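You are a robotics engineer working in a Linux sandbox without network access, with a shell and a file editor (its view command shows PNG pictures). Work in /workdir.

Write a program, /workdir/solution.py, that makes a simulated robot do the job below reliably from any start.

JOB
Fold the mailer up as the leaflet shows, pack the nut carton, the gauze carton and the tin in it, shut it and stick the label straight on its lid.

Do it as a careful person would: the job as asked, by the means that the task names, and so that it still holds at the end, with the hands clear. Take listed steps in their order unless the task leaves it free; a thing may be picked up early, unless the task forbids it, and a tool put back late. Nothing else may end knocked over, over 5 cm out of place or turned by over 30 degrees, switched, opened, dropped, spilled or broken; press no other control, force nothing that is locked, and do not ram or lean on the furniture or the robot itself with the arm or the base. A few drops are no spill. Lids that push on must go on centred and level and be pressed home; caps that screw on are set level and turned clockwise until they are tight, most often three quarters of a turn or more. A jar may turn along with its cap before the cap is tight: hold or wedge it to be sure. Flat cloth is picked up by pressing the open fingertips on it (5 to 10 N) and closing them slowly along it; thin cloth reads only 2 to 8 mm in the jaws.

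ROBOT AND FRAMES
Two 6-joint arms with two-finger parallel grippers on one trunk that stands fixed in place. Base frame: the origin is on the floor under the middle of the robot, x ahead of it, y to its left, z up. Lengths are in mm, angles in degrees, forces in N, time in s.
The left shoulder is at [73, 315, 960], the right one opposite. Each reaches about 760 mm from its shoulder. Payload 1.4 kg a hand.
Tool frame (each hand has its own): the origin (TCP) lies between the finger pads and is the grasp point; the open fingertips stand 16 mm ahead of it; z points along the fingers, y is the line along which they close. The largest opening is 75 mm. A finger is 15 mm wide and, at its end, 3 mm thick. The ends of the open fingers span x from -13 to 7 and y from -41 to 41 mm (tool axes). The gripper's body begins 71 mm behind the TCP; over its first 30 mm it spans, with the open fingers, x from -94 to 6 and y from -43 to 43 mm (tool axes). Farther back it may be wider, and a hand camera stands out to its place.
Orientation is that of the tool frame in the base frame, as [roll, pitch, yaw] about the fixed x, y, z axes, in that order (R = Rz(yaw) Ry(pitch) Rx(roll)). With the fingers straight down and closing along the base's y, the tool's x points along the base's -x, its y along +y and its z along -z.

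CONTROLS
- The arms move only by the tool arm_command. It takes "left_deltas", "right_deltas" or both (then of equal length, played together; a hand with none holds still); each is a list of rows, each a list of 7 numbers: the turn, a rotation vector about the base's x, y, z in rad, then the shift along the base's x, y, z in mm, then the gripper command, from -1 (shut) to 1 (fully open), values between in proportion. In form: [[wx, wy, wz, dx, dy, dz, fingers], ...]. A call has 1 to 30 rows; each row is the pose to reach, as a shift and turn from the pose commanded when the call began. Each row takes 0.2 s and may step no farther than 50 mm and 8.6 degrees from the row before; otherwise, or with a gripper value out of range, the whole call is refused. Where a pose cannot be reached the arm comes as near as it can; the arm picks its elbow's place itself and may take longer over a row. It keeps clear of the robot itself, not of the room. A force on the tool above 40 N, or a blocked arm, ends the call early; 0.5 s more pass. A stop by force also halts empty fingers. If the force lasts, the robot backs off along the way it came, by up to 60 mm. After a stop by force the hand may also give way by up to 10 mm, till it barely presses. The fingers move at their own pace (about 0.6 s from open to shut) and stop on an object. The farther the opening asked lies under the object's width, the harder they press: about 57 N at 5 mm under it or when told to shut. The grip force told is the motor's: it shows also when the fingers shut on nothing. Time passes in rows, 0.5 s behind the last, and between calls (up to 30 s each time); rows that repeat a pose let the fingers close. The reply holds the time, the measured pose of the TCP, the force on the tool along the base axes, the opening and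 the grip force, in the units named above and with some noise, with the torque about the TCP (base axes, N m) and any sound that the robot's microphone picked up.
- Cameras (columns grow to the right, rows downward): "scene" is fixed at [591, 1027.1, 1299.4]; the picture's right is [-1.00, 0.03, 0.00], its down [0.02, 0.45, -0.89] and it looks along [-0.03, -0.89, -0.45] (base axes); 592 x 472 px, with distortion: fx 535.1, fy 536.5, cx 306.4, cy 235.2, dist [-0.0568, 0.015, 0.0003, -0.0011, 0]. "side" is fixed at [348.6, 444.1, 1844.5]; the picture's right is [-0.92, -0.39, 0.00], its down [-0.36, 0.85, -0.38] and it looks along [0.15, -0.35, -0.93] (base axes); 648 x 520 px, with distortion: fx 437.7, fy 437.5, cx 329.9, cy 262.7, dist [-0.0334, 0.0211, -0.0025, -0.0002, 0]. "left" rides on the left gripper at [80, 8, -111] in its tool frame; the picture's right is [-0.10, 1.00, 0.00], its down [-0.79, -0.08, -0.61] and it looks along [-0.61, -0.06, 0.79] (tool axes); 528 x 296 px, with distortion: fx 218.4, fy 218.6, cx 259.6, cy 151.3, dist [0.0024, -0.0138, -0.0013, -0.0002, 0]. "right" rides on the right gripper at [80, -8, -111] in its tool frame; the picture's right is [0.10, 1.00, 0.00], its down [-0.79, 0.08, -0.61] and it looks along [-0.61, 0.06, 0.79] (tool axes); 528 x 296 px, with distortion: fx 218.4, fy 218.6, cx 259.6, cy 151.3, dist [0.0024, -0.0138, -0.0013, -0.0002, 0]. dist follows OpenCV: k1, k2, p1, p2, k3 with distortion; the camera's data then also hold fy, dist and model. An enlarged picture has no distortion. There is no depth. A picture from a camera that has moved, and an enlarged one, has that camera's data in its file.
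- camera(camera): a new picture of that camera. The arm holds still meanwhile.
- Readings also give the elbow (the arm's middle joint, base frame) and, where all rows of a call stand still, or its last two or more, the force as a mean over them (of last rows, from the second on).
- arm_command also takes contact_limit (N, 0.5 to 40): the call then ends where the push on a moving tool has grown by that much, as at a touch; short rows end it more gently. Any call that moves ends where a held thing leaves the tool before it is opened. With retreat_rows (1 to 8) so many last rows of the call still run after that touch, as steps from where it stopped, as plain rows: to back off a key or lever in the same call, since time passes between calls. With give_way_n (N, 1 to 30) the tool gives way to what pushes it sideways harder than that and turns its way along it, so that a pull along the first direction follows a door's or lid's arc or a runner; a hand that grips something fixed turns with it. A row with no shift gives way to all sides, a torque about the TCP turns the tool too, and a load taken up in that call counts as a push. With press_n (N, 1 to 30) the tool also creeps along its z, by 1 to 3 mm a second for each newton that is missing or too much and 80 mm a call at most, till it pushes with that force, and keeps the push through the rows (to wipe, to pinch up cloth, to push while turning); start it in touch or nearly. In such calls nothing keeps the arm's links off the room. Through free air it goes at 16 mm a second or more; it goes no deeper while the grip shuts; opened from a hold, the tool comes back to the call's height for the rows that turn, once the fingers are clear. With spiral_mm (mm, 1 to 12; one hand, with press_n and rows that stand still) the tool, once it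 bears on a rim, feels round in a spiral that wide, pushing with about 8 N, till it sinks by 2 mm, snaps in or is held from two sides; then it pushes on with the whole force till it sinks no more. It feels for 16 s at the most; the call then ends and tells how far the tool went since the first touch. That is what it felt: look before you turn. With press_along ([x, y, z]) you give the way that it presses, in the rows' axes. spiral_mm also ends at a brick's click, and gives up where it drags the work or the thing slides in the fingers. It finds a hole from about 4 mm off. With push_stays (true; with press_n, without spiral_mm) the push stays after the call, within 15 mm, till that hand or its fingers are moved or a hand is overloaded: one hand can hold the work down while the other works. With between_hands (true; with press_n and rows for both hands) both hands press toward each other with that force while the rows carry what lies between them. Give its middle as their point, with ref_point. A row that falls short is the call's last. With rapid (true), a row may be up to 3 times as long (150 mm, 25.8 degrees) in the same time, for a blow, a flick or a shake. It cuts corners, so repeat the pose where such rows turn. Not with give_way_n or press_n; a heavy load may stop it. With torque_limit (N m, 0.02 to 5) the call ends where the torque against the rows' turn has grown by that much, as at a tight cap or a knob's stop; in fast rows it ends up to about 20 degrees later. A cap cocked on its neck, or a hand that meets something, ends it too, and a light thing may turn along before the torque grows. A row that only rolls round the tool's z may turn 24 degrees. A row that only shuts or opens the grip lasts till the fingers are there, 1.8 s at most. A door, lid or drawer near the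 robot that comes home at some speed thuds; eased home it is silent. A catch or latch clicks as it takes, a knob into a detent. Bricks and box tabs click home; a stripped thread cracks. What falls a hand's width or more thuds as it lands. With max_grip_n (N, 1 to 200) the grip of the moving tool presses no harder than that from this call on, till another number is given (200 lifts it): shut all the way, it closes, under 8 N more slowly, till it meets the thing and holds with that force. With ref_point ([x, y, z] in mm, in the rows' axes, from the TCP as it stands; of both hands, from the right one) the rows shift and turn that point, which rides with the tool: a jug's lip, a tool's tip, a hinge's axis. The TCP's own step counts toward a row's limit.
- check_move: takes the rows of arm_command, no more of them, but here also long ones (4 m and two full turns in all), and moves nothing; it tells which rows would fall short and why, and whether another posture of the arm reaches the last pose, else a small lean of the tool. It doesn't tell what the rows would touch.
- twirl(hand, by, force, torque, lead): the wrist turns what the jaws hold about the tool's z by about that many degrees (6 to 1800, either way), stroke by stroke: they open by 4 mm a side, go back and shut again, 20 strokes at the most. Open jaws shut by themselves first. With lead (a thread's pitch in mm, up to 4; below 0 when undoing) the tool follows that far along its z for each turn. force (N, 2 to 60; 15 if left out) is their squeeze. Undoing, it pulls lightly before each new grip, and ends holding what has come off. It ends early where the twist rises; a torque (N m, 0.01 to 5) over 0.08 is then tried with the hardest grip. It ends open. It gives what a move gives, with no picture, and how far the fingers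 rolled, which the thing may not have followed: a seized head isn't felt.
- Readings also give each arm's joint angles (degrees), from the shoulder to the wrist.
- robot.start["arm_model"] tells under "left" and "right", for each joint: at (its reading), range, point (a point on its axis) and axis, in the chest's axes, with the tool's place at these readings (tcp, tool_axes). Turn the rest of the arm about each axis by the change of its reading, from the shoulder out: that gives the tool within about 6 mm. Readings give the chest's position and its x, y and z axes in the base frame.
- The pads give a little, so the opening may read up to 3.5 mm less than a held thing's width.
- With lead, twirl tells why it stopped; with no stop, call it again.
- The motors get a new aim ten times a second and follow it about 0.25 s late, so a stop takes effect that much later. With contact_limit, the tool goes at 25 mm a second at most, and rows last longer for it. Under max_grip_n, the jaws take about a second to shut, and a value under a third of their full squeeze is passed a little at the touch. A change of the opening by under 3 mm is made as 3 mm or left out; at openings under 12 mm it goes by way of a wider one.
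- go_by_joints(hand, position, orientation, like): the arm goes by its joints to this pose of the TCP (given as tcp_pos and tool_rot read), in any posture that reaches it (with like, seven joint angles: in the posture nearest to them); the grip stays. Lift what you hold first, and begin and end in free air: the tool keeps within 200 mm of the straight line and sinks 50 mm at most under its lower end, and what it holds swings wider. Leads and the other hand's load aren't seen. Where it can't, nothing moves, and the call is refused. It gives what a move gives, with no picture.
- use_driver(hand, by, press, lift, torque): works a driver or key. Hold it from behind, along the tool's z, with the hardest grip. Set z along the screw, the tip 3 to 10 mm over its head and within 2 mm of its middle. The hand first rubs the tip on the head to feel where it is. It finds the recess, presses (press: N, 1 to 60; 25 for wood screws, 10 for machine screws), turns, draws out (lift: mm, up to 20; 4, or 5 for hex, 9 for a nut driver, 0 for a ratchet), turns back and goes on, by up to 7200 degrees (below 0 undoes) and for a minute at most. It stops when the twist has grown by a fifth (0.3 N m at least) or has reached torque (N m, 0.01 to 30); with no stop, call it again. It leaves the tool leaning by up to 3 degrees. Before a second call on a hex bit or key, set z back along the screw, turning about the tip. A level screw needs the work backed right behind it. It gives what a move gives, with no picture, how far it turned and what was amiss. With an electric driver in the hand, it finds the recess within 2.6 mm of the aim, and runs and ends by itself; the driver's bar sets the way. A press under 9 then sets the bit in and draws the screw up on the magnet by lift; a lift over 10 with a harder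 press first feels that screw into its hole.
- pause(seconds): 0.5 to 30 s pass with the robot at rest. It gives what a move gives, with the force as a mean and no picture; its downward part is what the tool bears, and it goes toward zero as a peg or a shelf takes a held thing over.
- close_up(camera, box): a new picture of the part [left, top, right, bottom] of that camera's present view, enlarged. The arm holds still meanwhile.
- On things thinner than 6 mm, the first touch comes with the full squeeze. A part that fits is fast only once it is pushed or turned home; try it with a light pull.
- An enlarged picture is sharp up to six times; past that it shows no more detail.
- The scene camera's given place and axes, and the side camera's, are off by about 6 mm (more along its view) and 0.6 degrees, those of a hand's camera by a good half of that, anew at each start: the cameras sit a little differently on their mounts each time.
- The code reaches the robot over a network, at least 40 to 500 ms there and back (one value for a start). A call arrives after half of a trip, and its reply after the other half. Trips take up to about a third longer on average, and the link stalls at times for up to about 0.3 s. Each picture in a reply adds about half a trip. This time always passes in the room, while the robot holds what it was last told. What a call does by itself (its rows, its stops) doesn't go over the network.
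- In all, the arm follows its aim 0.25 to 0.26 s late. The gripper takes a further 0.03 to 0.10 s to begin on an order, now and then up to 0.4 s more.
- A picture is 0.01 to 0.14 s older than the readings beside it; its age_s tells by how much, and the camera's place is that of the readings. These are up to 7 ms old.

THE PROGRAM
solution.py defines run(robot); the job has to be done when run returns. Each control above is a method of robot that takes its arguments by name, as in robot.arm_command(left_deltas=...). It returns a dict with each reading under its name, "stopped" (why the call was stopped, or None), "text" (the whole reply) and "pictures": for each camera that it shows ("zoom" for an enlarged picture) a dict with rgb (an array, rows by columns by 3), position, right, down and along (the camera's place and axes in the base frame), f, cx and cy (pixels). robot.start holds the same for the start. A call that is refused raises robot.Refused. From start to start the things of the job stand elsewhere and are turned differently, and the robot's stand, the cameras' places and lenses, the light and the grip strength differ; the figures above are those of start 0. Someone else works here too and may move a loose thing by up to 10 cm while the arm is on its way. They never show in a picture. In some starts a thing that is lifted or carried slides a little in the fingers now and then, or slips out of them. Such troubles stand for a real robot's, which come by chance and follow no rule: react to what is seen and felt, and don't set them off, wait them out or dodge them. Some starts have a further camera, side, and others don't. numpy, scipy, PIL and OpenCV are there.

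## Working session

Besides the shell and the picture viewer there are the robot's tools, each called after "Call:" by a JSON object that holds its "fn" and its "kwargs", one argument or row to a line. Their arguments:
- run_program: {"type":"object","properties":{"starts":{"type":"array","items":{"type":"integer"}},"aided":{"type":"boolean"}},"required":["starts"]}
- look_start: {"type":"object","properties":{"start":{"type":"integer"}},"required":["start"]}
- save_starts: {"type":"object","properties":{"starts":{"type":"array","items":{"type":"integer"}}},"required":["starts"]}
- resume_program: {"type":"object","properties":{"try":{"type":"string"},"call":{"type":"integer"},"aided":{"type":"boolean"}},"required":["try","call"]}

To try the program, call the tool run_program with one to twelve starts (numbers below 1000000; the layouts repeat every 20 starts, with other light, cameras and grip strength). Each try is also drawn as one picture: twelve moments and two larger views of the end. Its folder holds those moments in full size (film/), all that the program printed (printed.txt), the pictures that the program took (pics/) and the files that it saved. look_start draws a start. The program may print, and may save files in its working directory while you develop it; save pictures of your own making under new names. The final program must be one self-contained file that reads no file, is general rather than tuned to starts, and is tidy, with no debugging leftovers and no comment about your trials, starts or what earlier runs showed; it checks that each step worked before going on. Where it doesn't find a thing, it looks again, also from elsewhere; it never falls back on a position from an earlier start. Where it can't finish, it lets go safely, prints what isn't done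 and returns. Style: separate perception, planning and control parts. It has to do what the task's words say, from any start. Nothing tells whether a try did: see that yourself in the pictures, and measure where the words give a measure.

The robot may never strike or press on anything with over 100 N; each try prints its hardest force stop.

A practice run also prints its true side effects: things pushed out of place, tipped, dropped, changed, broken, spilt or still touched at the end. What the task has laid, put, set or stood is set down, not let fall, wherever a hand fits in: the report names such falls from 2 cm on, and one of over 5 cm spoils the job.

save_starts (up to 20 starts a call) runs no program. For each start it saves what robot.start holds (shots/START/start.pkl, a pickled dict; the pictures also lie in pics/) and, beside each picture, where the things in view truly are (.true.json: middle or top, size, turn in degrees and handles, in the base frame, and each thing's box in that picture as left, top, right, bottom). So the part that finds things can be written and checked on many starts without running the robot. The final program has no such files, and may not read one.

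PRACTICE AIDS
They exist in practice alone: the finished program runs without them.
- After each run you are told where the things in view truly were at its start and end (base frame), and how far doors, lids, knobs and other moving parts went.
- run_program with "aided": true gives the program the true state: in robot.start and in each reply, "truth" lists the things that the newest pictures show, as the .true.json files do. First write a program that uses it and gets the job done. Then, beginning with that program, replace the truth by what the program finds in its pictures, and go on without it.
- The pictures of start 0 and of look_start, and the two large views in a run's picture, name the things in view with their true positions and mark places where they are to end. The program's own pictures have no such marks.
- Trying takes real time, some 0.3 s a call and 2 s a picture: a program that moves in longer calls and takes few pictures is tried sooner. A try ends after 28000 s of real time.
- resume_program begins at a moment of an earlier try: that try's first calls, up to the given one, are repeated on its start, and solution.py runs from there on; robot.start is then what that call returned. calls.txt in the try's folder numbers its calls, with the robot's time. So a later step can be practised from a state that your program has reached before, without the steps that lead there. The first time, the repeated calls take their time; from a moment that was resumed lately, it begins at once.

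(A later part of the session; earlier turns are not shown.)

```bash
cd /workdir && wc -l src/*.py && cat /tmp/e.py && cat mk.sh fk.sh hd.sh
```

```text
  193 src/ctl.py
  114 src/dev.py
  124 src/geo.py
  127 src/job.py
  137 src/model.py
  365 src/plan.py
  357 src/world.py
 1417 total
def setup(robot):
    w,r=restore(robot,CK);j=DevJob(r);j.table_edge=245
    j.planner.things['feeder']=apply(flat_frame(522,-309,-72),filled(_block(-60,60,-85,60,0,76),12));return w,r,j
@guarded
def run(robot):
    w,r,j=setup(robot)
    A=62;hand,other='left','right';S=[(0,5,85),(.3,25,85),(.6,45,85)];E=(('tilt','back'),'front',(-40,-123.9),(.08,1))
    j.pry(hand,*E,8,33,S);j.look();r.checkpoint('pried')
    hold=j.take(hand,*E,5,A,S);r.wait(6);P=r.goal[hand];j.let_go(other,hold);j.park(other);r.snap()
    states=[dict(tilt=a,back=max(a,30),front=A-a) for a in np.linspace(A,0,4)]
    for Q,s in list(zip(carrying(w,P,'front',states),states))[1:]:
        r.move({hand:[Goal(Q,0,-3*UP)]},speed=5);j.trace('set',hand)
    r.wait(6);r.snap()
    g=lambda a: apply(w.panels(tilt=0,front=a)['front'],(0,-112,1.5))
    Q=frame(p=g(30)-g(A))@Q
    r.move({hand:[Goal(Q,28)]},speed=3);j.trace('open',hand)
    r.move({hand:[Goal(Q,40),Goal(frame(p=-50*Q[:3,2])@Q,40)]},speed=8);j.trace('out',hand)
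    w.expect('tilt',0);w.expect('back',30);w.expect('front',30)
    j.look();r.snap();r.checkpoint('started')
#!/bin/bash
# usage: mk.sh [run_dir checkpoint] < experiment   -> solution.py ; prints the call number to resume from
cd /workdir
cat src/geo.py src/model.py src/world.py $(ls src/see.py src/plan.py 2>/dev/null) src/ctl.py $(ls src/job.py 2>/dev/null) src/dev.py > lib.py
cp lib.py solution.py
if [ -n "$1" ]; then python3 - "$1" "$2" <<'PY'
import sys,glob,zlib,base64
d=glob.glob(f'runs/{sys.argv[1]}*')[0]
f=sorted(glob.glob(f'{d}/ck_{sys.argv[2]}_*.pkl'))[0];t=float(f.split('_')[-1][:-4])
L=[l.split() for l in open(d+'/calls.txt') if 'pause' in l]
print('resume',d.split('/')[1],'call',min(L,key=lambda l:abs(float(l[1])-t))[:2],t)
open('solution.py','a').write(f"\nCK='{base64.b64encode(zlib.compress(open(f,'rb').read())).decode()}'\n")
PY
fi
cat >> solution.py
#!/bin/bash
cd /workdir; OMP_NUM_THREADS=1 python3 fake.py 2>&1 | grep -v '^ *[~^]' | awk '/^  File/{f=$0;getline;l=$0;next} {if(l!=""){print f;print l;l=""} print}'
#!/bin/bash
# the part of the newest run's prints that the tool reply cuts off
f=$(ls -d /workdir/runs/* | tail -1)/printed.txt; head -c -2400 $f
```

Call:
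{"fn": "resume_program", "kwargs": {
  "try": "021_start1",
  "call": 84,
  "aided": true
}}

```text
start 1: the program ran to its end; ended at 288 s after 42 calls; force stops 0; side effects: none; picture: runs/037_start1/film.png
truly, at the start (base frame, mm): mailer middle [404.0, -60.0, 741.0], turned -97.0 degrees; nut carton middle [609.0, 330.0, 758.0], turned 74.0 degrees; mailer inside top [408.0, -60.0, 743.0], turned -97.0 degrees; gauze carton middle [537.0, 351.0, 758.0], turned 74.0 degrees; tin middle [462.0, 372.0, 758.0], turned 74.0 degrees; label middle [484.0, -322.0, 815.0], turned -72.0 degrees; mailer right inner wall middle [379.0, -259.0, 741.0], turned to 0.0 degrees (shut 90.0, open 0.0); mailer right wall top middle [384.0, -222.0, 741.0], turned to 0.0 degrees (shut 90.0, open 0.0); label feeder middle [522.0, -309.0, 777.0], turned -72.0 degrees; mailer right outer wall middle [388.0, -183.0, 741.0], turned to -0.0 degrees (shut 90.0, open 0.0); mailer right front ear middle [303.0, -157.0, 741.0], turned to -0.0 degrees (shut 90.0, open 0.0); mailer right back ear middle [478.0, -179.0, 741.0], turned to 0.0 degrees (shut 90.0, open 0.0); order parts board middle [537.0, 351.0, 745.0], turned 74.0 degrees; mailer right lid wing middle [567.0, -184.0, 741.0], turned to 0.0 degrees (shut 90.0, open 0.0); mailer front wall middle [315.0, -49.0, 741.0], turned to 0.0 degrees (shut 90.0, open 0.0)
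truly, at the end (base frame, mm): mailer middle [395.0, -3.0, 743.0], turned -94.0 degrees; nut carton middle [609.0, 330.0, 758.0], turned 74.0 degrees; mailer inside top [399.0, -3.0, 744.0], turned -94.0 degrees; gauze carton middle [537.0, 351.0, 758.0], turned 74.0 degrees; tin middle [462.0, 372.0, 758.0], turned 74.0 degrees; label middle [484.0, -322.0, 815.0], turned -72.0 degrees; mailer left front ear middle [321.0, 112.0, 762.0], turned to 0.0 degrees (shut 90.0, open 0.0); mailer right front ear middle [304.0, -105.0, 762.0], turned to 0.0 degrees (shut 90.0, open 0.0); mailer right wall top middle [382.0, -165.0, 743.0], turned to 0.0 degrees (shut 90.0, open 0.0); mailer right inner wall middle [379.0, -203.0, 743.0], turned to -0.0 degrees (shut 90.0, open 0.0); mailer right outer wall middle [385.0, -127.0, 743.0], turned to 0.3 degrees (shut 90.0, open 0.0); mailer left wall top middle [407.0, 159.0, 743.0], turned to 0.1 degrees (shut 90.0, open 0.0); mailer left outer wall middle [404.0, 121.0, 743.0], turned to 0.3 degrees (shut 90.0, open 0.0); mailer left inner wall middle [410.0, 198.0, 743.0], turned to -0.0 degrees (shut 90.0, open 0.0); mailer front wall middle [311.0, 3.0, 763.0], turned to 31.6 degrees (shut 90.0, open 0.0); mailer right back ear middle [472.0, -118.0, 754.0], turned to 0.5 degrees (shut 90.0, open 0.0)
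truly, parts that move: mailer right inner wall turns from 90 (shut) to 0 (open) degrees: 0 at the start, 0 to 0 on the way, -0 at the end; mailer right wall top turns from 90 (shut) to 0 (open) degrees: 0 at the start, 0 to 0 on the way, 0 at the end; mailer right outer wall turns from 90 (shut) to 0 (open) degrees: -0 at the start, -0 to 2.7 on the way, 0.3 at the end; mailer right front ear turns from 90 (shut) to 0 (open) degrees: -0 at the start, -0 to -0 on the way, 0 at the end; mailer right back ear turns from 90 (shut) to 0 (open) degrees: 0 at the start, 0 to 0.5 on the way, 0.5 at the end; mailer right lid wing turns from 90 (shut) to 0 (open) degrees: 0 at the start, 0 to 0.8 on the way, 0.8 at the end; mailer front wall turns from 90 (shut) to 0 (open) degrees: 0 at the start, 0 to 60.5 on the way, 31.6 at the end; mailer left front ear turns from 90 (shut) to 0 (open) degrees: 0 at the start, 0 to 0 on the way, 0 at the end
plan 1s work z [ 0.   0.1 -1. ] x [-1.   0.1  0. ] hold [44. 85.  4.] z [-0.7  0.  -0.8] x [ 0. -1. -0.]
pry l[-38.4 -24.6 73.5] e[3.6 -6.4 6.7] F[-6. -10. 2.] M[-3. 8. 26.] -2 27 F=8 B=27 oR=2
look ?B ?lid ?tuck ?beL ?wL ?wR M[-4. 2. 10.] -2 9 B=9
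   saw [394.   -0.6 -90.9] tilt=9 F=2 B=9
plan 1s work z [ 0.   0.3 -0.9] x [-1.   0.1  0. ] hold [22. 85.  6.] z [-0.6 -0.2 -0.7] x [ 0.8 -0.1 -0.6]
take l[-33.9 -110.9 11.3] e[-5.7 -6. -1.2] F[-3. -6. 1.] M[-2. -3. 12.] -0 11 B=11 oR=2 oL=2
take l[-32.5 -84.1 63.8] e[-7. -15.1 -1.4] F[1. -2. -3.] M[-2. 3. 29.] -0 30 F=5 B=30 oR=3 oL=2
take l[-33.6 -57.9 105. ] e[-5.9 -8.6 2.2] F[0. -1. -4.] M[-2. 11. 40.] -0 44 B=44 F=5 oR=3 oL=2
take l[-38.2 -26.3 135.4] e[-1.2 4.5 4.8] F[-3. -5. -2.] M[-2. 22. 48.] -0 58 B=58 F=5 oR=2
grip 2.6 l[-40.4 -23.9 137.3] e[1.2 3.8 3.7] F[2. 2. 0.] M[-2. 22. 48.] -0 59 B=58 F=5 oR=2
set l[-37.7 -44.4 119.6] e[-1.6 -6.1 -2.6] F[2. 3. 2.] M[1. 15. 40.] -1 45 F=14 B=45
set l[-37.6 -67.1 82.4] e[-1.6 -3.5 1.3] F[-1. -0. 4.] M[2. 3. 21.] -1 21 F=40 B=26
set l[-37.6 -74.5 43.8] e[-1.7 -3. 1.7] F[-1. 1. 5.] M[1. -1. 2.] -1 0 F=60 B=26
open l[-41.5 -113.3 15.4] e[1.2 0.1 1.5] F[1. 0. 2.] M[2. 1. 1.] -3 0 F=32 B=23
out l[-40.7 -139.7 61.2] e[-1.9 -1.2 -2.3] F[-1. 0. -2.] M[2. 1. 3.] -3 1 F=32 B=23
look ?B ?lid ?tuck ?beL ?wL ?wR M[2. 1. 3.] -3 1 F=32 B=23 lid=4
   saw [399.   -4.5 -94.7] F=31 B=22 tuck=-2
```

```bash
cd /workdir && ls runs/037_start1 && cat src/geo.py src/model.py src/ctl.py
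```

```text
calls.txt
ck_pried_206.8.pkl
ck_started_287.9.pkl
film
film.png
log.pkl
mont0.jpg
pics
printed.txt
solution.py
views.pkl
from functools import lru_cache
from itertools import product

import cv2
import numpy as np
from scipy.optimize import nnls
from scipy.spatial import ConvexHull
from scipy.spatial.transform import Rotation

TABLE = 740.0
UP = np.array([0.0, 0.0, 1.0])


def vec(*v):
    return np.array(v, float)


def unit(v):
    v = np.asarray(v, float)
    return v / np.linalg.norm(v)


def rot(axis, degrees):
    return cv2.Rodrigues(unit(axis) * np.radians(degrees))[0]


def rot_of(rotvec):
    return cv2.Rodrigues(np.asarray(rotvec, float))[0]


def rotvec_of(R):
    return Rotation.from_matrix(R).as_rotvec()


def frame(R=None, p=None):
    T = np.eye(4)
    if R is not None:
        T[:3, :3] = R
    if p is not None:
        T[:3, 3] = p
    return T


def about(pivot, axis, degrees):
    R = rot(axis, degrees)
    return frame(R, pivot - R @ pivot)


def inverse(T):
    return frame(T[:3, :3].T, -T[:3, :3].T @ T[:3, 3])


def apply(T, points):
    return np.asarray(points, float) @ T[:3, :3].T + T[:3, 3]


def flat_frame(x, y, yaw, z=TABLE):
    return frame(rot(UP, yaw), (x, y, z))


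def yaw_of(T):
    return np.degrees(np.arctan2(T[1, 0], T[0, 0]))


def wrap(a, period=360.0):
    return (a + period / 2) % period - period / 2


def blend(A, B, s):
    return frame(rot_of(s * rotvec_of(B[:3, :3] @ A[:3, :3].T)) @ A[:3, :3], (1 - s) * A[:3, 3] + s * B[:3, 3])


def apart(A, B):
    """Distance (mm) and angle (degrees) between two poses."""
    return (np.linalg.norm(A[:3, 3] - B[:3, 3]),
            np.degrees(np.linalg.norm(rotvec_of(B[:3, :3] @ A[:3, :3].T))))


def aim(z, x):
    """Tool orientation with the fingers along z and the camera's side towards x."""
    z = unit(z)
    y = unit(np.cross(z, x))
    return np.column_stack([np.cross(y, z), y, z])


BASE = {'left': vec(60, 300, 960), 'right': vec(60, -300, 960)}
SIDE = {'left': 1.0, 'right': -1.0}
LIMITS = np.array([[-148, 173], [-88, 118], [2, 175], [-88, 88], [2, 178], [-118, 118]], float)
UPPER, FORE, FORE_BEND, WRIST = 264.0, np.hypot(245, 60), np.arctan2(60, 245), 74.0
WRIST_IN_TOOL = vec(-44, 0, -166.3)


def joints_for(hand, T):
    """Joint angles (degrees) that put the tool at T, or None out of reach."""
    w = apply(T, WRIST_IN_TOOL) - BASE[hand]
    swing = np.arctan2(w[1], w[0])
    c, s = np.cos(swing), np.sin(swing)
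    R = np.array([[c, s, 0], [-s, c, 0], [0, 0, 1]]) @ T[:3, :3]
    pitch = np.arctan2(-R[2, 2], R[0, 2])
    yaw = np.arcsin(np.clip(R[1, 2], -1, 1))
    roll = np.arctan2(R[1, 0], R[1, 1])
    r = np.hypot(w[0], w[1]) - 20 - WRIST * np.cos(pitch)
    z = w[2] + WRIST * np.sin(pitch)
    bend = (r * r + z * z - UPPER ** 2 - FORE ** 2) / (2 * UPPER * FORE)
    if abs(bend) > 1:
        return None
    bend = np.arccos(bend)
    q2 = np.arctan2(r, z) - np.arctan2(FORE * np.sin(bend), UPPER + FORE * np.cos(bend))
    q3 = bend + FORE_BEND
    q4 = pitch - q2 - (q3 - np.pi / 2)
    k = SIDE[hand]
    return np.degrees([-k * swing, q2, q3, q4, np.pi / 2 + k * yaw, -k * roll])


def link_frames(hand, q):
    """Frames after each of the six joints, then the tool's."""
    k = SIDE[hand]
    steps = [(BASE[hand], UP, -k * q[0]), ((20, 0, 0), (0, 1, 0), q[1]), ((0, 0, UPPER), (0, 1, 0), q[2] - 90),
             ((245, 0, 60), (0, 1, 0), q[3]), ((WRIST, 0, 0), UP, k * (q[4] - 90)), ((0, 0, 0), (1, 0, 0), -k * q[5])]
    T, out = np.eye(4), []
    for p, axis, angle in steps:
        T = T @ frame(rot(axis, angle), p)
        out.append(T)
    return out + [T @ frame(rot((0, 1, 0), 90), (166.3, 0, -44))]


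CARD = 3.0


def _mirrored(half):
    return half + [(-x, y) for x, y in half[::-1]]


def _panels():
    """name: (parent, point on the crease, direction in which the panel leaves it, outline, indices of creased edges)."""
    ear = [(85, 56.8), (129.7, 56.8), (133.6, 60.7), (133.6, 106.2), (108.9, 120.3), (85, 122)]
    panels = {
        'base': (None, (0, 0), (1, 0), _mirrored([(88.3, -54.1), (88.3, 54.1)]), (0, 1, 2, 3)),
        'front': ('base', (0, -54.1), (0, -1), _mirrored([(1e-3, -113), (5.4, -114.5), (9.4, -118.5), (10.9, -123.9),
                                                          (85, -123.9), (85, -54.1)]), (4, 5, 6)),
        'back': ('base', (0, 54.1), (0, 1), _mirrored([(85, 54.1), (85, 125.2)]), (0, 1, 2, 3)),
        'lid': ('back', (0, 125.2), (0, 1), _mirrored([(77, 125.2), (77, 229)]), (0, 1, 2, 3)),
        'tuck': ('lid', (0, 229), (0, 1), _mirrored([(71.9, 229), (71.9, 270.6), (70.3, 278.6), (65.5, 286),
                                                     (58.4, 290.7), (50.2, 292.4)]), (11,)),
    }
    for tag, k in (('L', -1), ('R', 1)):
        sided = {
            'front_ear': ('front', 85, [(x, -y) for x, y in ear], (5,)),
            'back_ear': ('back', 85, ear, (5,)),
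            'outer': ('base', 88.3, [(88.3, -55), (159.2, -55), (159.2, 55), (88.3, 55)], (1, 3)),
            'top': ('outer' + tag, 159.2, [(159.2, -51), (166.1, -51), (166.1, 51), (159.2, 51)], (1, 3)),
            'inner': ('top' + tag, 166.1, [(166.1, -51), (233, -47.9), (233, -38.5), (235.8, -37), (235.8, -19),
                                           (233, -17.5), (233, 17.5), (235.8, 19), (235.8, 37), (233, 38.5),
                                           (233, 47.9), (166.1, 51)], (11,)),
            'wing': ('lid', 77, [(77, 126.8), (86.5, 128), (96.8, 131.7), (107.2, 137.7), (117.3, 146.3),
                                 (127.5, 157.2), (137.7, 170.3), (137.7, 199.7), (77, 221.3)], (8,)),
        }
        for name, (parent, x0, outline, creased) in sided.items():
            panels[name + tag] = (parent, (k * x0, 0), (k, 0), [(k * x, y) for x, y in outline], creased)
    return panels


PANELS = _panels()
CREASES = [name for name in PANELS if name != 'base']


def panel_frames(base, folds):
    """For each panel, the frame that takes its points in the flat blank to where they are. Beside the creases'
    angles, folds may hold the tilt by which the whole mailer has rocked back on its back crease."""
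    frames = {'base': base @ about(vec(*PANELS['back'][1], CARD / 2), (-1, 0, 0), folds.get('tilt', 0.0))}
    for name in CREASES:
        parent, point, out = PANELS[name][:3]
        frames[name] = frames[parent] @ about(vec(*point, CARD / 2), (out[1], -out[0], 0), folds.get(name, 0.0))
    return frames


def crease_line(frames, crease):
    """A point on a crease, and the axis about which its panel folds up."""
    F, (_, point, out) = frames[crease], PANELS[crease][:3]
    return apply(F, (*point, CARD / 2)), F[:3, :3] @ (out[1], -out[0], 0)


def _block(x0, x1, y0, y1, z0, z1):
    return np.array([(x, y, z) for x in (x0, x1) for y in (y0, y1) for z in (z0, z1)], float)


def hand_solids(hand, gap):
    """Convex pieces of a gripper (corner points, tool frame): fingers first, then body and camera."""
    sections = [(16, -3.5, 2), (-9, -21, 5.5), (-35, -45, 16), (-49, -62, 22), (-62, -93, 22)]
    solids = []
    for k in (-1, 1):
        rings = [[(x, k * (gap / 2 + y), z) for x in (back, 6.5) for y in (0, thick)] for z, back, thick in sections]
        solids += [np.array(a + b, float) for a, b in zip(rings, rings[1:])]
    wide = max(43, gap / 2 + 22)
    y = 8 * SIDE[hand]
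    return solids + [_block(-94, 6.5, -wide, wide, -71, -60), _block(-88, 4, -43, 43, -90, -71),
                     _block(-94, -12, -32, 32, -200, -90), _block(-12, 80, y - 6, y + 6, -128, -116),
                     _block(74, 106, y - 13, y + 13, -138, -105)]


ARM_SOLIDS = [(1, _block(-35, 35, -38, 38, -35, 300)), (2, _block(-35, 280, -38, 38, 20, 95)),
              (3, _block(-30, 105, -35, 35, -30, 100))]


def hand_camera_mount(hand):
    return MOUNTS[hand]


MOUNTS = {}


class View:
    """A picture with its camera; pose takes camera axes (right, down, along) to the base frame."""

    def __init__(self, picture, camera=None, postures=None):
        self.rgb, self.camera, self.postures = picture['rgb'], camera, postures
        u, _, vt = np.linalg.svd(np.column_stack([picture['right'], picture['down'], picture['along']]))
        self.pose = self.given = frame(u @ vt, picture['position'])
        if camera in BASE:
            self.mount = hand_camera_mount(camera)
        self.f = vec(picture['f'], picture.get('fy', picture['f']))
        self.centre = vec(picture['cx'], picture['cy'])
        self.dist = np.array(picture.get('dist', np.zeros(5)), float)
        self.size = vec(self.rgb.shape[1], self.rgb.shape[0])
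        self.mask = np.zeros(self.rgb.shape[:2], np.uint8)
        log = np.log(cv2.GaussianBlur(self.rgb.astype(np.float32), (0, 0), 0.7) + 40)
        red = np.exp(log[..., 0])
        level = cv2.GaussianBlur(cv2.dilate(red, np.ones((9, 9))), (0, 0), 2)
        tint = cv2.GaussianBlur(log[..., 0] - log[..., 2], (0, 0), 0.7)
        self.slope_x, self.slope_y = (np.dstack([cv2.Sobel(red, -1, *d, scale=1 / 8) / level,
                                                 cv2.Sobel(tint, -1, *d, scale=1 / 8)]) for d in ((1, 0), (0, 1)))
        self.card = np.clip((tint - 0.15) / 0.1, 0, 1)

    def project(self, points, pose=None):
        c = apply(inverse(self.pose if pose is None else pose), points)
        n = np.clip(c[..., :2] / np.maximum(c[..., 2:], 5.0), -20, 20)
        x, y = n[..., 0], n[..., 1]
        r2 = np.minimum(x * x + y * y, 2.2)
        k1, k2, p1, p2 = self.dist[:4]
        xs, ys = np.clip(x, -1.5, 1.5), np.clip(y, -1.5, 1.5)
        bent = np.stack([2 * p1 * xs * ys + p2 * (r2 + 2 * xs * xs), p1 * (r2 + 2 * ys * ys) + 2 * p2 * xs * ys], -1)
        return (n * (1 + k1 * r2 + k2 * r2 * r2)[..., None] + bent) * self.f + self.centre

    def rays(self, pixels):
        K = np.array([[self.f[0], 0, self.centre[0]], [0, self.f[1], self.centre[1]], [0, 0, 1]])
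        n = cv2.undistortPoints(np.asarray(pixels, float).reshape(-1, 1, 2), K, self.dist)[:, 0]
        return np.column_stack([n, np.ones(len(n))]) @ self.pose[:3, :3].T

    def on_level(self, pixels, z):
        d = self.rays(pixels)
        return self.pose[:3, 3] + d * ((z - self.pose[2, 3]) / np.minimum(d[:, 2], -1e-3))[:, None]

    def inside(self, pixels, border=2):
        return ((pixels >= border) & (pixels <= self.size - 1 - border)).all(-1)


def sample(image, pixels):
    p = np.asarray(pixels, np.float32)
    flat = p.reshape(-1, p.shape[-2] if p.ndim > 2 else 1, 2)
    out = cv2.remap(image, flat[..., 0], flat[..., 1], cv2.INTER_LINEAR, borderMode=cv2.BORDER_REPLICATE)
    return out.reshape(p.shape[:-1] + image.shape[2:])


DEAD_UP, DEAD_DOWN = vec(.33, 1.28, .72, .75, .72, .55), vec(.33, 1.4, 1.1, .75, .72, .55)


def read_pose(reply, hand):
    return frame(Rotation.from_euler('xyz', reply[hand + '_tool_rot'], degrees=True).as_matrix(), reply[hand + '_tcp_pos'])


def lead(heading):
    """How far a joint's aim has to run ahead of it to overcome its friction."""
    return heading * np.where(heading > 0, DEAD_UP, DEAD_DOWN)


class Rig:
    """Drives the soft arms to true poses, and takes pictures."""

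    def __init__(self, robot, world):
        self.robot, self.world, self.reply = robot, world, robot.start
        self.aimed = {h: read_pose(self.reply, h) for h in HANDS}
        self.heading = {h: np.zeros(6) for h in HANDS}
        self.gap = {h: min(75.0, self.reply[h + '_finger_gap']) for h in HANDS}
        self.push = {h: np.zeros(3) for h in HANDS}
        self.sounds, self.adrift = [], set()
        for hand in HANDS:
            MOUNTS[hand] = inverse(self.aimed[hand]) @ View(robot.start['pictures'][hand]).given
        self.cameras = {name: View(p, name, self.postures()) for name, p in robot.start['pictures'].items()}
        self.goal = {h: self.tool(h) for h in HANDS}

    def joints(self, hand):
        q = joints_for(hand, read_pose(self.reply, hand))
        coarse = np.delete(np.array(self.reply[hand + '_joint angles'], float), 2)
        return coarse if q is None or np.abs(q - coarse).max() > 0.5 else (q + coarse) / 2

    def posture(self, hand):
        return Posture(hand, self.joints(hand), self.heading[hand], max(0.0, self.reply[hand + '_finger_gap']))

    def postures(self):
        return {h: self.posture(h) for h in HANDS}

    def tool(self, hand):
        return self.world.tool(self.posture(hand))

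    def tip(self, hand):
        return apply(self.tool(hand), TIP)

    def force(self, hand):
        return np.array(self.reply.get(hand + '_mean force', self.reply[hand + '_ft_force']), float)

    def met_nothing(self, hand):
        """Whether the pushing fingertips have run ahead of their goal as they do in free air."""
        push = self.push[hand]
        return (self.tip(hand) - apply(self.goal[hand], TIP)) @ push > 2.2 * push @ push

    def opening(self, hand):
        return self.reply[hand + '_finger_gap']

    def _joints_to_read(self, hand, pose, heading, error):
        """The joint readings at which the tool truly has this pose; error is the last known read-to-true step."""
        for _ in range(2):
            read = pose @ inverse(error)
            q = joints_for(hand, read)
            if q is None:
                raise Failed(f'the {hand} arm cannot reach {np.round(pose[:3, 3])}')
            error = inverse(read) @ self.world.tool(Posture(hand, q, heading, 0))
        exact = joints_for(hand, pose @ inverse(error))
        return q if exact is None else exact, error

    def _aims(self, hand, goals):
        """Poses to command for these goals, ahead of them by the joints' friction and the push; with the headings."""
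        last, heading, out = self.joints(hand), self.heading[hand].copy(), []
        error = inverse(link_frames(hand, last)[-1]) @ self.tool(hand)
        play = self.world.x[self.world.at[hand]][18:24]
        for goal in goals:
            q, error = self._joints_to_read(hand, goal.pose, heading, error)
            turned = np.where(np.abs(q - last) > 0.12, np.sign(q - last), heading)
            q += (turned - heading) * play
            last = np.where((q - last) * turned > 0, q, last)
            heading = turned
            aim = np.clip(q + lead(heading) + strain(hand, q, goal.push), LIMITS[:, 0] + .7, LIMITS[:, 1] - .7)
            out.append((link_frames(hand, aim)[-1], goal.gap, heading))
        return out

    def _resample(self, paths, speed, turn):
        """Cut the hands' paths, which have equally many goals, into rows of at most this length and turn."""
        rows = {h: [] for h in paths}
        last = {h: Goal(self.goal[h], self.gap[h], self.push[h]) for h in paths}
        for i in range(max(map(len, paths.values()))):
            ends = {h: p[min(i, len(p) - 1)] for h, p in paths.items()}
            ends = {h: g if isinstance(g, Goal) else Goal(g) for h, g in ends.items()}
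            count = 1 + int(max(max(*np.divide(apart(last[h].pose, ends[h].pose), (speed, turn)),
                                    np.linalg.norm(ends[h].push - last[h].push) / 2) for h in paths))
            for h, b in ends.items():
                a = last[h]
                gap = a.gap if b.gap is None else b.gap
                rows[h] += [Goal(blend(a.pose, b.pose, s), a.gap + s * (gap - a.gap), a.push + s * (b.push - a.push))
                            for s in np.arange(1, count + 1) / count]
                last[h] = rows[h][-1]
        return rows

    def _send(self, aims, **options):
        """Play rows of (pose, opening, heading). Returns False if the robot ended them early."""
        steps = {h: [] for h in aims}
        for i in range(len(next(iter(aims.values())))):
            before = {h: steps[h][-1][0] if steps[h] else self.aimed[h] for h in aims}
            count = 1 + int(max(max(np.divide(apart(before[h], aims[h][i][0]), (48, 8.3))) for h in aims))
            for h in aims:
                pose, gap, heading = aims[h][i]
                steps[h] += [(blend(before[h], pose, (k + 1) / count), gap, heading) for k in range(count)]
        for first in range(0, len(next(iter(steps.values()))), 30):
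            rows = {}
            for h, todo in steps.items():
                A = self.aimed[h]
                rows[h + '_deltas'] = [np.r_[rotvec_of(P[:3, :3] @ A[:3, :3].T), P[:3, 3] - A[:3, 3],
                                             np.clip(gap / 37.5 - 1, -1, 1)].tolist() for P, gap, _ in todo[first:first + 30]]
            self.reply = self.robot.arm_command(**rows, **options)
            for h, todo in steps.items():
                self.aimed[h], self.gap[h], self.heading[h] = todo[first:first + 30][-1]
            self.after_call()
            if self.reply['stopped'] or 'out of reach' in self.reply['text']:
                for h in [h for h in steps if self.reply['stopped'] or h + ' hand out of reach' in self.reply['text']]:
                    self.adrift.add(h)
                    self.aimed[h] = read_pose(self.reply, h)
                    self.goal[h], self.push[h] = self.tool(h), np.zeros(3)
                return False
        return True

    def after_call(self):
        pass

    def move(self, paths, speed=25.0, turn=6.0, dwell=1, **options):
        """Lead one hand or both through goals (or bare poses). Speed and turn are per row."""
        rows = self._resample(paths, speed, turn)
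        aims = {h: self._aims(h, r) for h, r in rows.items()}
        for h, r in rows.items():
            self.goal[h], self.push[h] = r[-1].pose, r[-1].push
        return self._send({h: a + a[-1:] * dwell for h, a in aims.items()}, **options)

    def regain(self, hand):
        """After a call that ended early the commanded pose is unknown: in free air, command it anew."""
        if hand in self.adrift:
            pose = read_pose(self.reply, hand)
            try:
                self.reply = self.robot.go_by_joints(
                    hand=hand, position=pose[:3, 3].tolist(),
                    orientation=Rotation.from_matrix(pose[:3, :3]).as_euler('xyz', degrees=True).tolist())
            except self.robot.Refused:
                return
            self.aimed[hand], self.goal[hand] = pose, self.tool(hand)
            self.adrift.remove(hand)

    def wait(self, seconds):
        self.reply = self.robot.pause(seconds=seconds)
        self.after_call()

    def settle(self, hand, within=1.0, tries=4):
        """In free air, nudge the joints until the fingertip is this near its goal. Returns how near it is."""
        for attempt in range(tries + 1):
            miss = np.linalg.norm(self.tip(hand) - apply(self.goal[hand], TIP))
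            if miss <= within or attempt == tries:
                return miss
            now, heading = self.joints(hand), self.heading[hand]
            frames = link_frames(hand, now)
            q, _ = self._joints_to_read(hand, self.goal[hand], heading, inverse(frames[6]) @ self.tool(hand))
            levers = np.radians(joint_levers(hand, frames, apply(frames[6], TIP))).T
            wanted, best = apply(self.goal[hand], TIP) - self.tip(hand), None
            for flips in np.ndindex(2, 1, 2, 2, 2, 1):
                way = np.where(flips, -1, 1) * np.where(heading == 0, 1, heading)
                A = np.vstack([levers, np.eye(6) * 0.6]) * way
                size, cost = nnls(A, np.r_[wanted, 0.6 * (q - now)])
                cost += 0.35 * sum(flips)
                if best is None or cost < best[0]:
                    best = cost, way, size * way
            _, way, change = best
            play = self.world.x[self.world.at[hand]][18:24]
            aim = np.where(way == heading, joints_for(hand, self.aimed[hand]), now + lead(way) + 2 * play * way) + change
            aim = np.clip(aim, LIMITS[:, 0] + .7, LIMITS[:, 1] - .7)
            self._send({hand: [(link_frames(hand, aim)[-1], self.gap[hand], way)] * 2})

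    def picture(self, camera, around=None):
        """A new view; with points to keep in it, an enlarged one."""
        if around is None:
            picture = self.robot.camera(camera=camera)['pictures'][camera]
        else:
            whole = self.cameras[camera]
            whole.postures = self.postures()
            pixels = whole.project(around, self.world.camera_pose(whole))
            low = np.clip(pixels.min(0) - 4, 0, whole.size - 40)
            high = np.clip(pixels.max(0) + 4, low + 40, whole.size)
            picture = self.robot.close_up(camera=camera, box=[int(v) for v in (*low, *high)])['pictures']['zoom']
        view = View(picture, camera, self.postures())
        view.pose = self.world.camera_pose(view)
        return view
```

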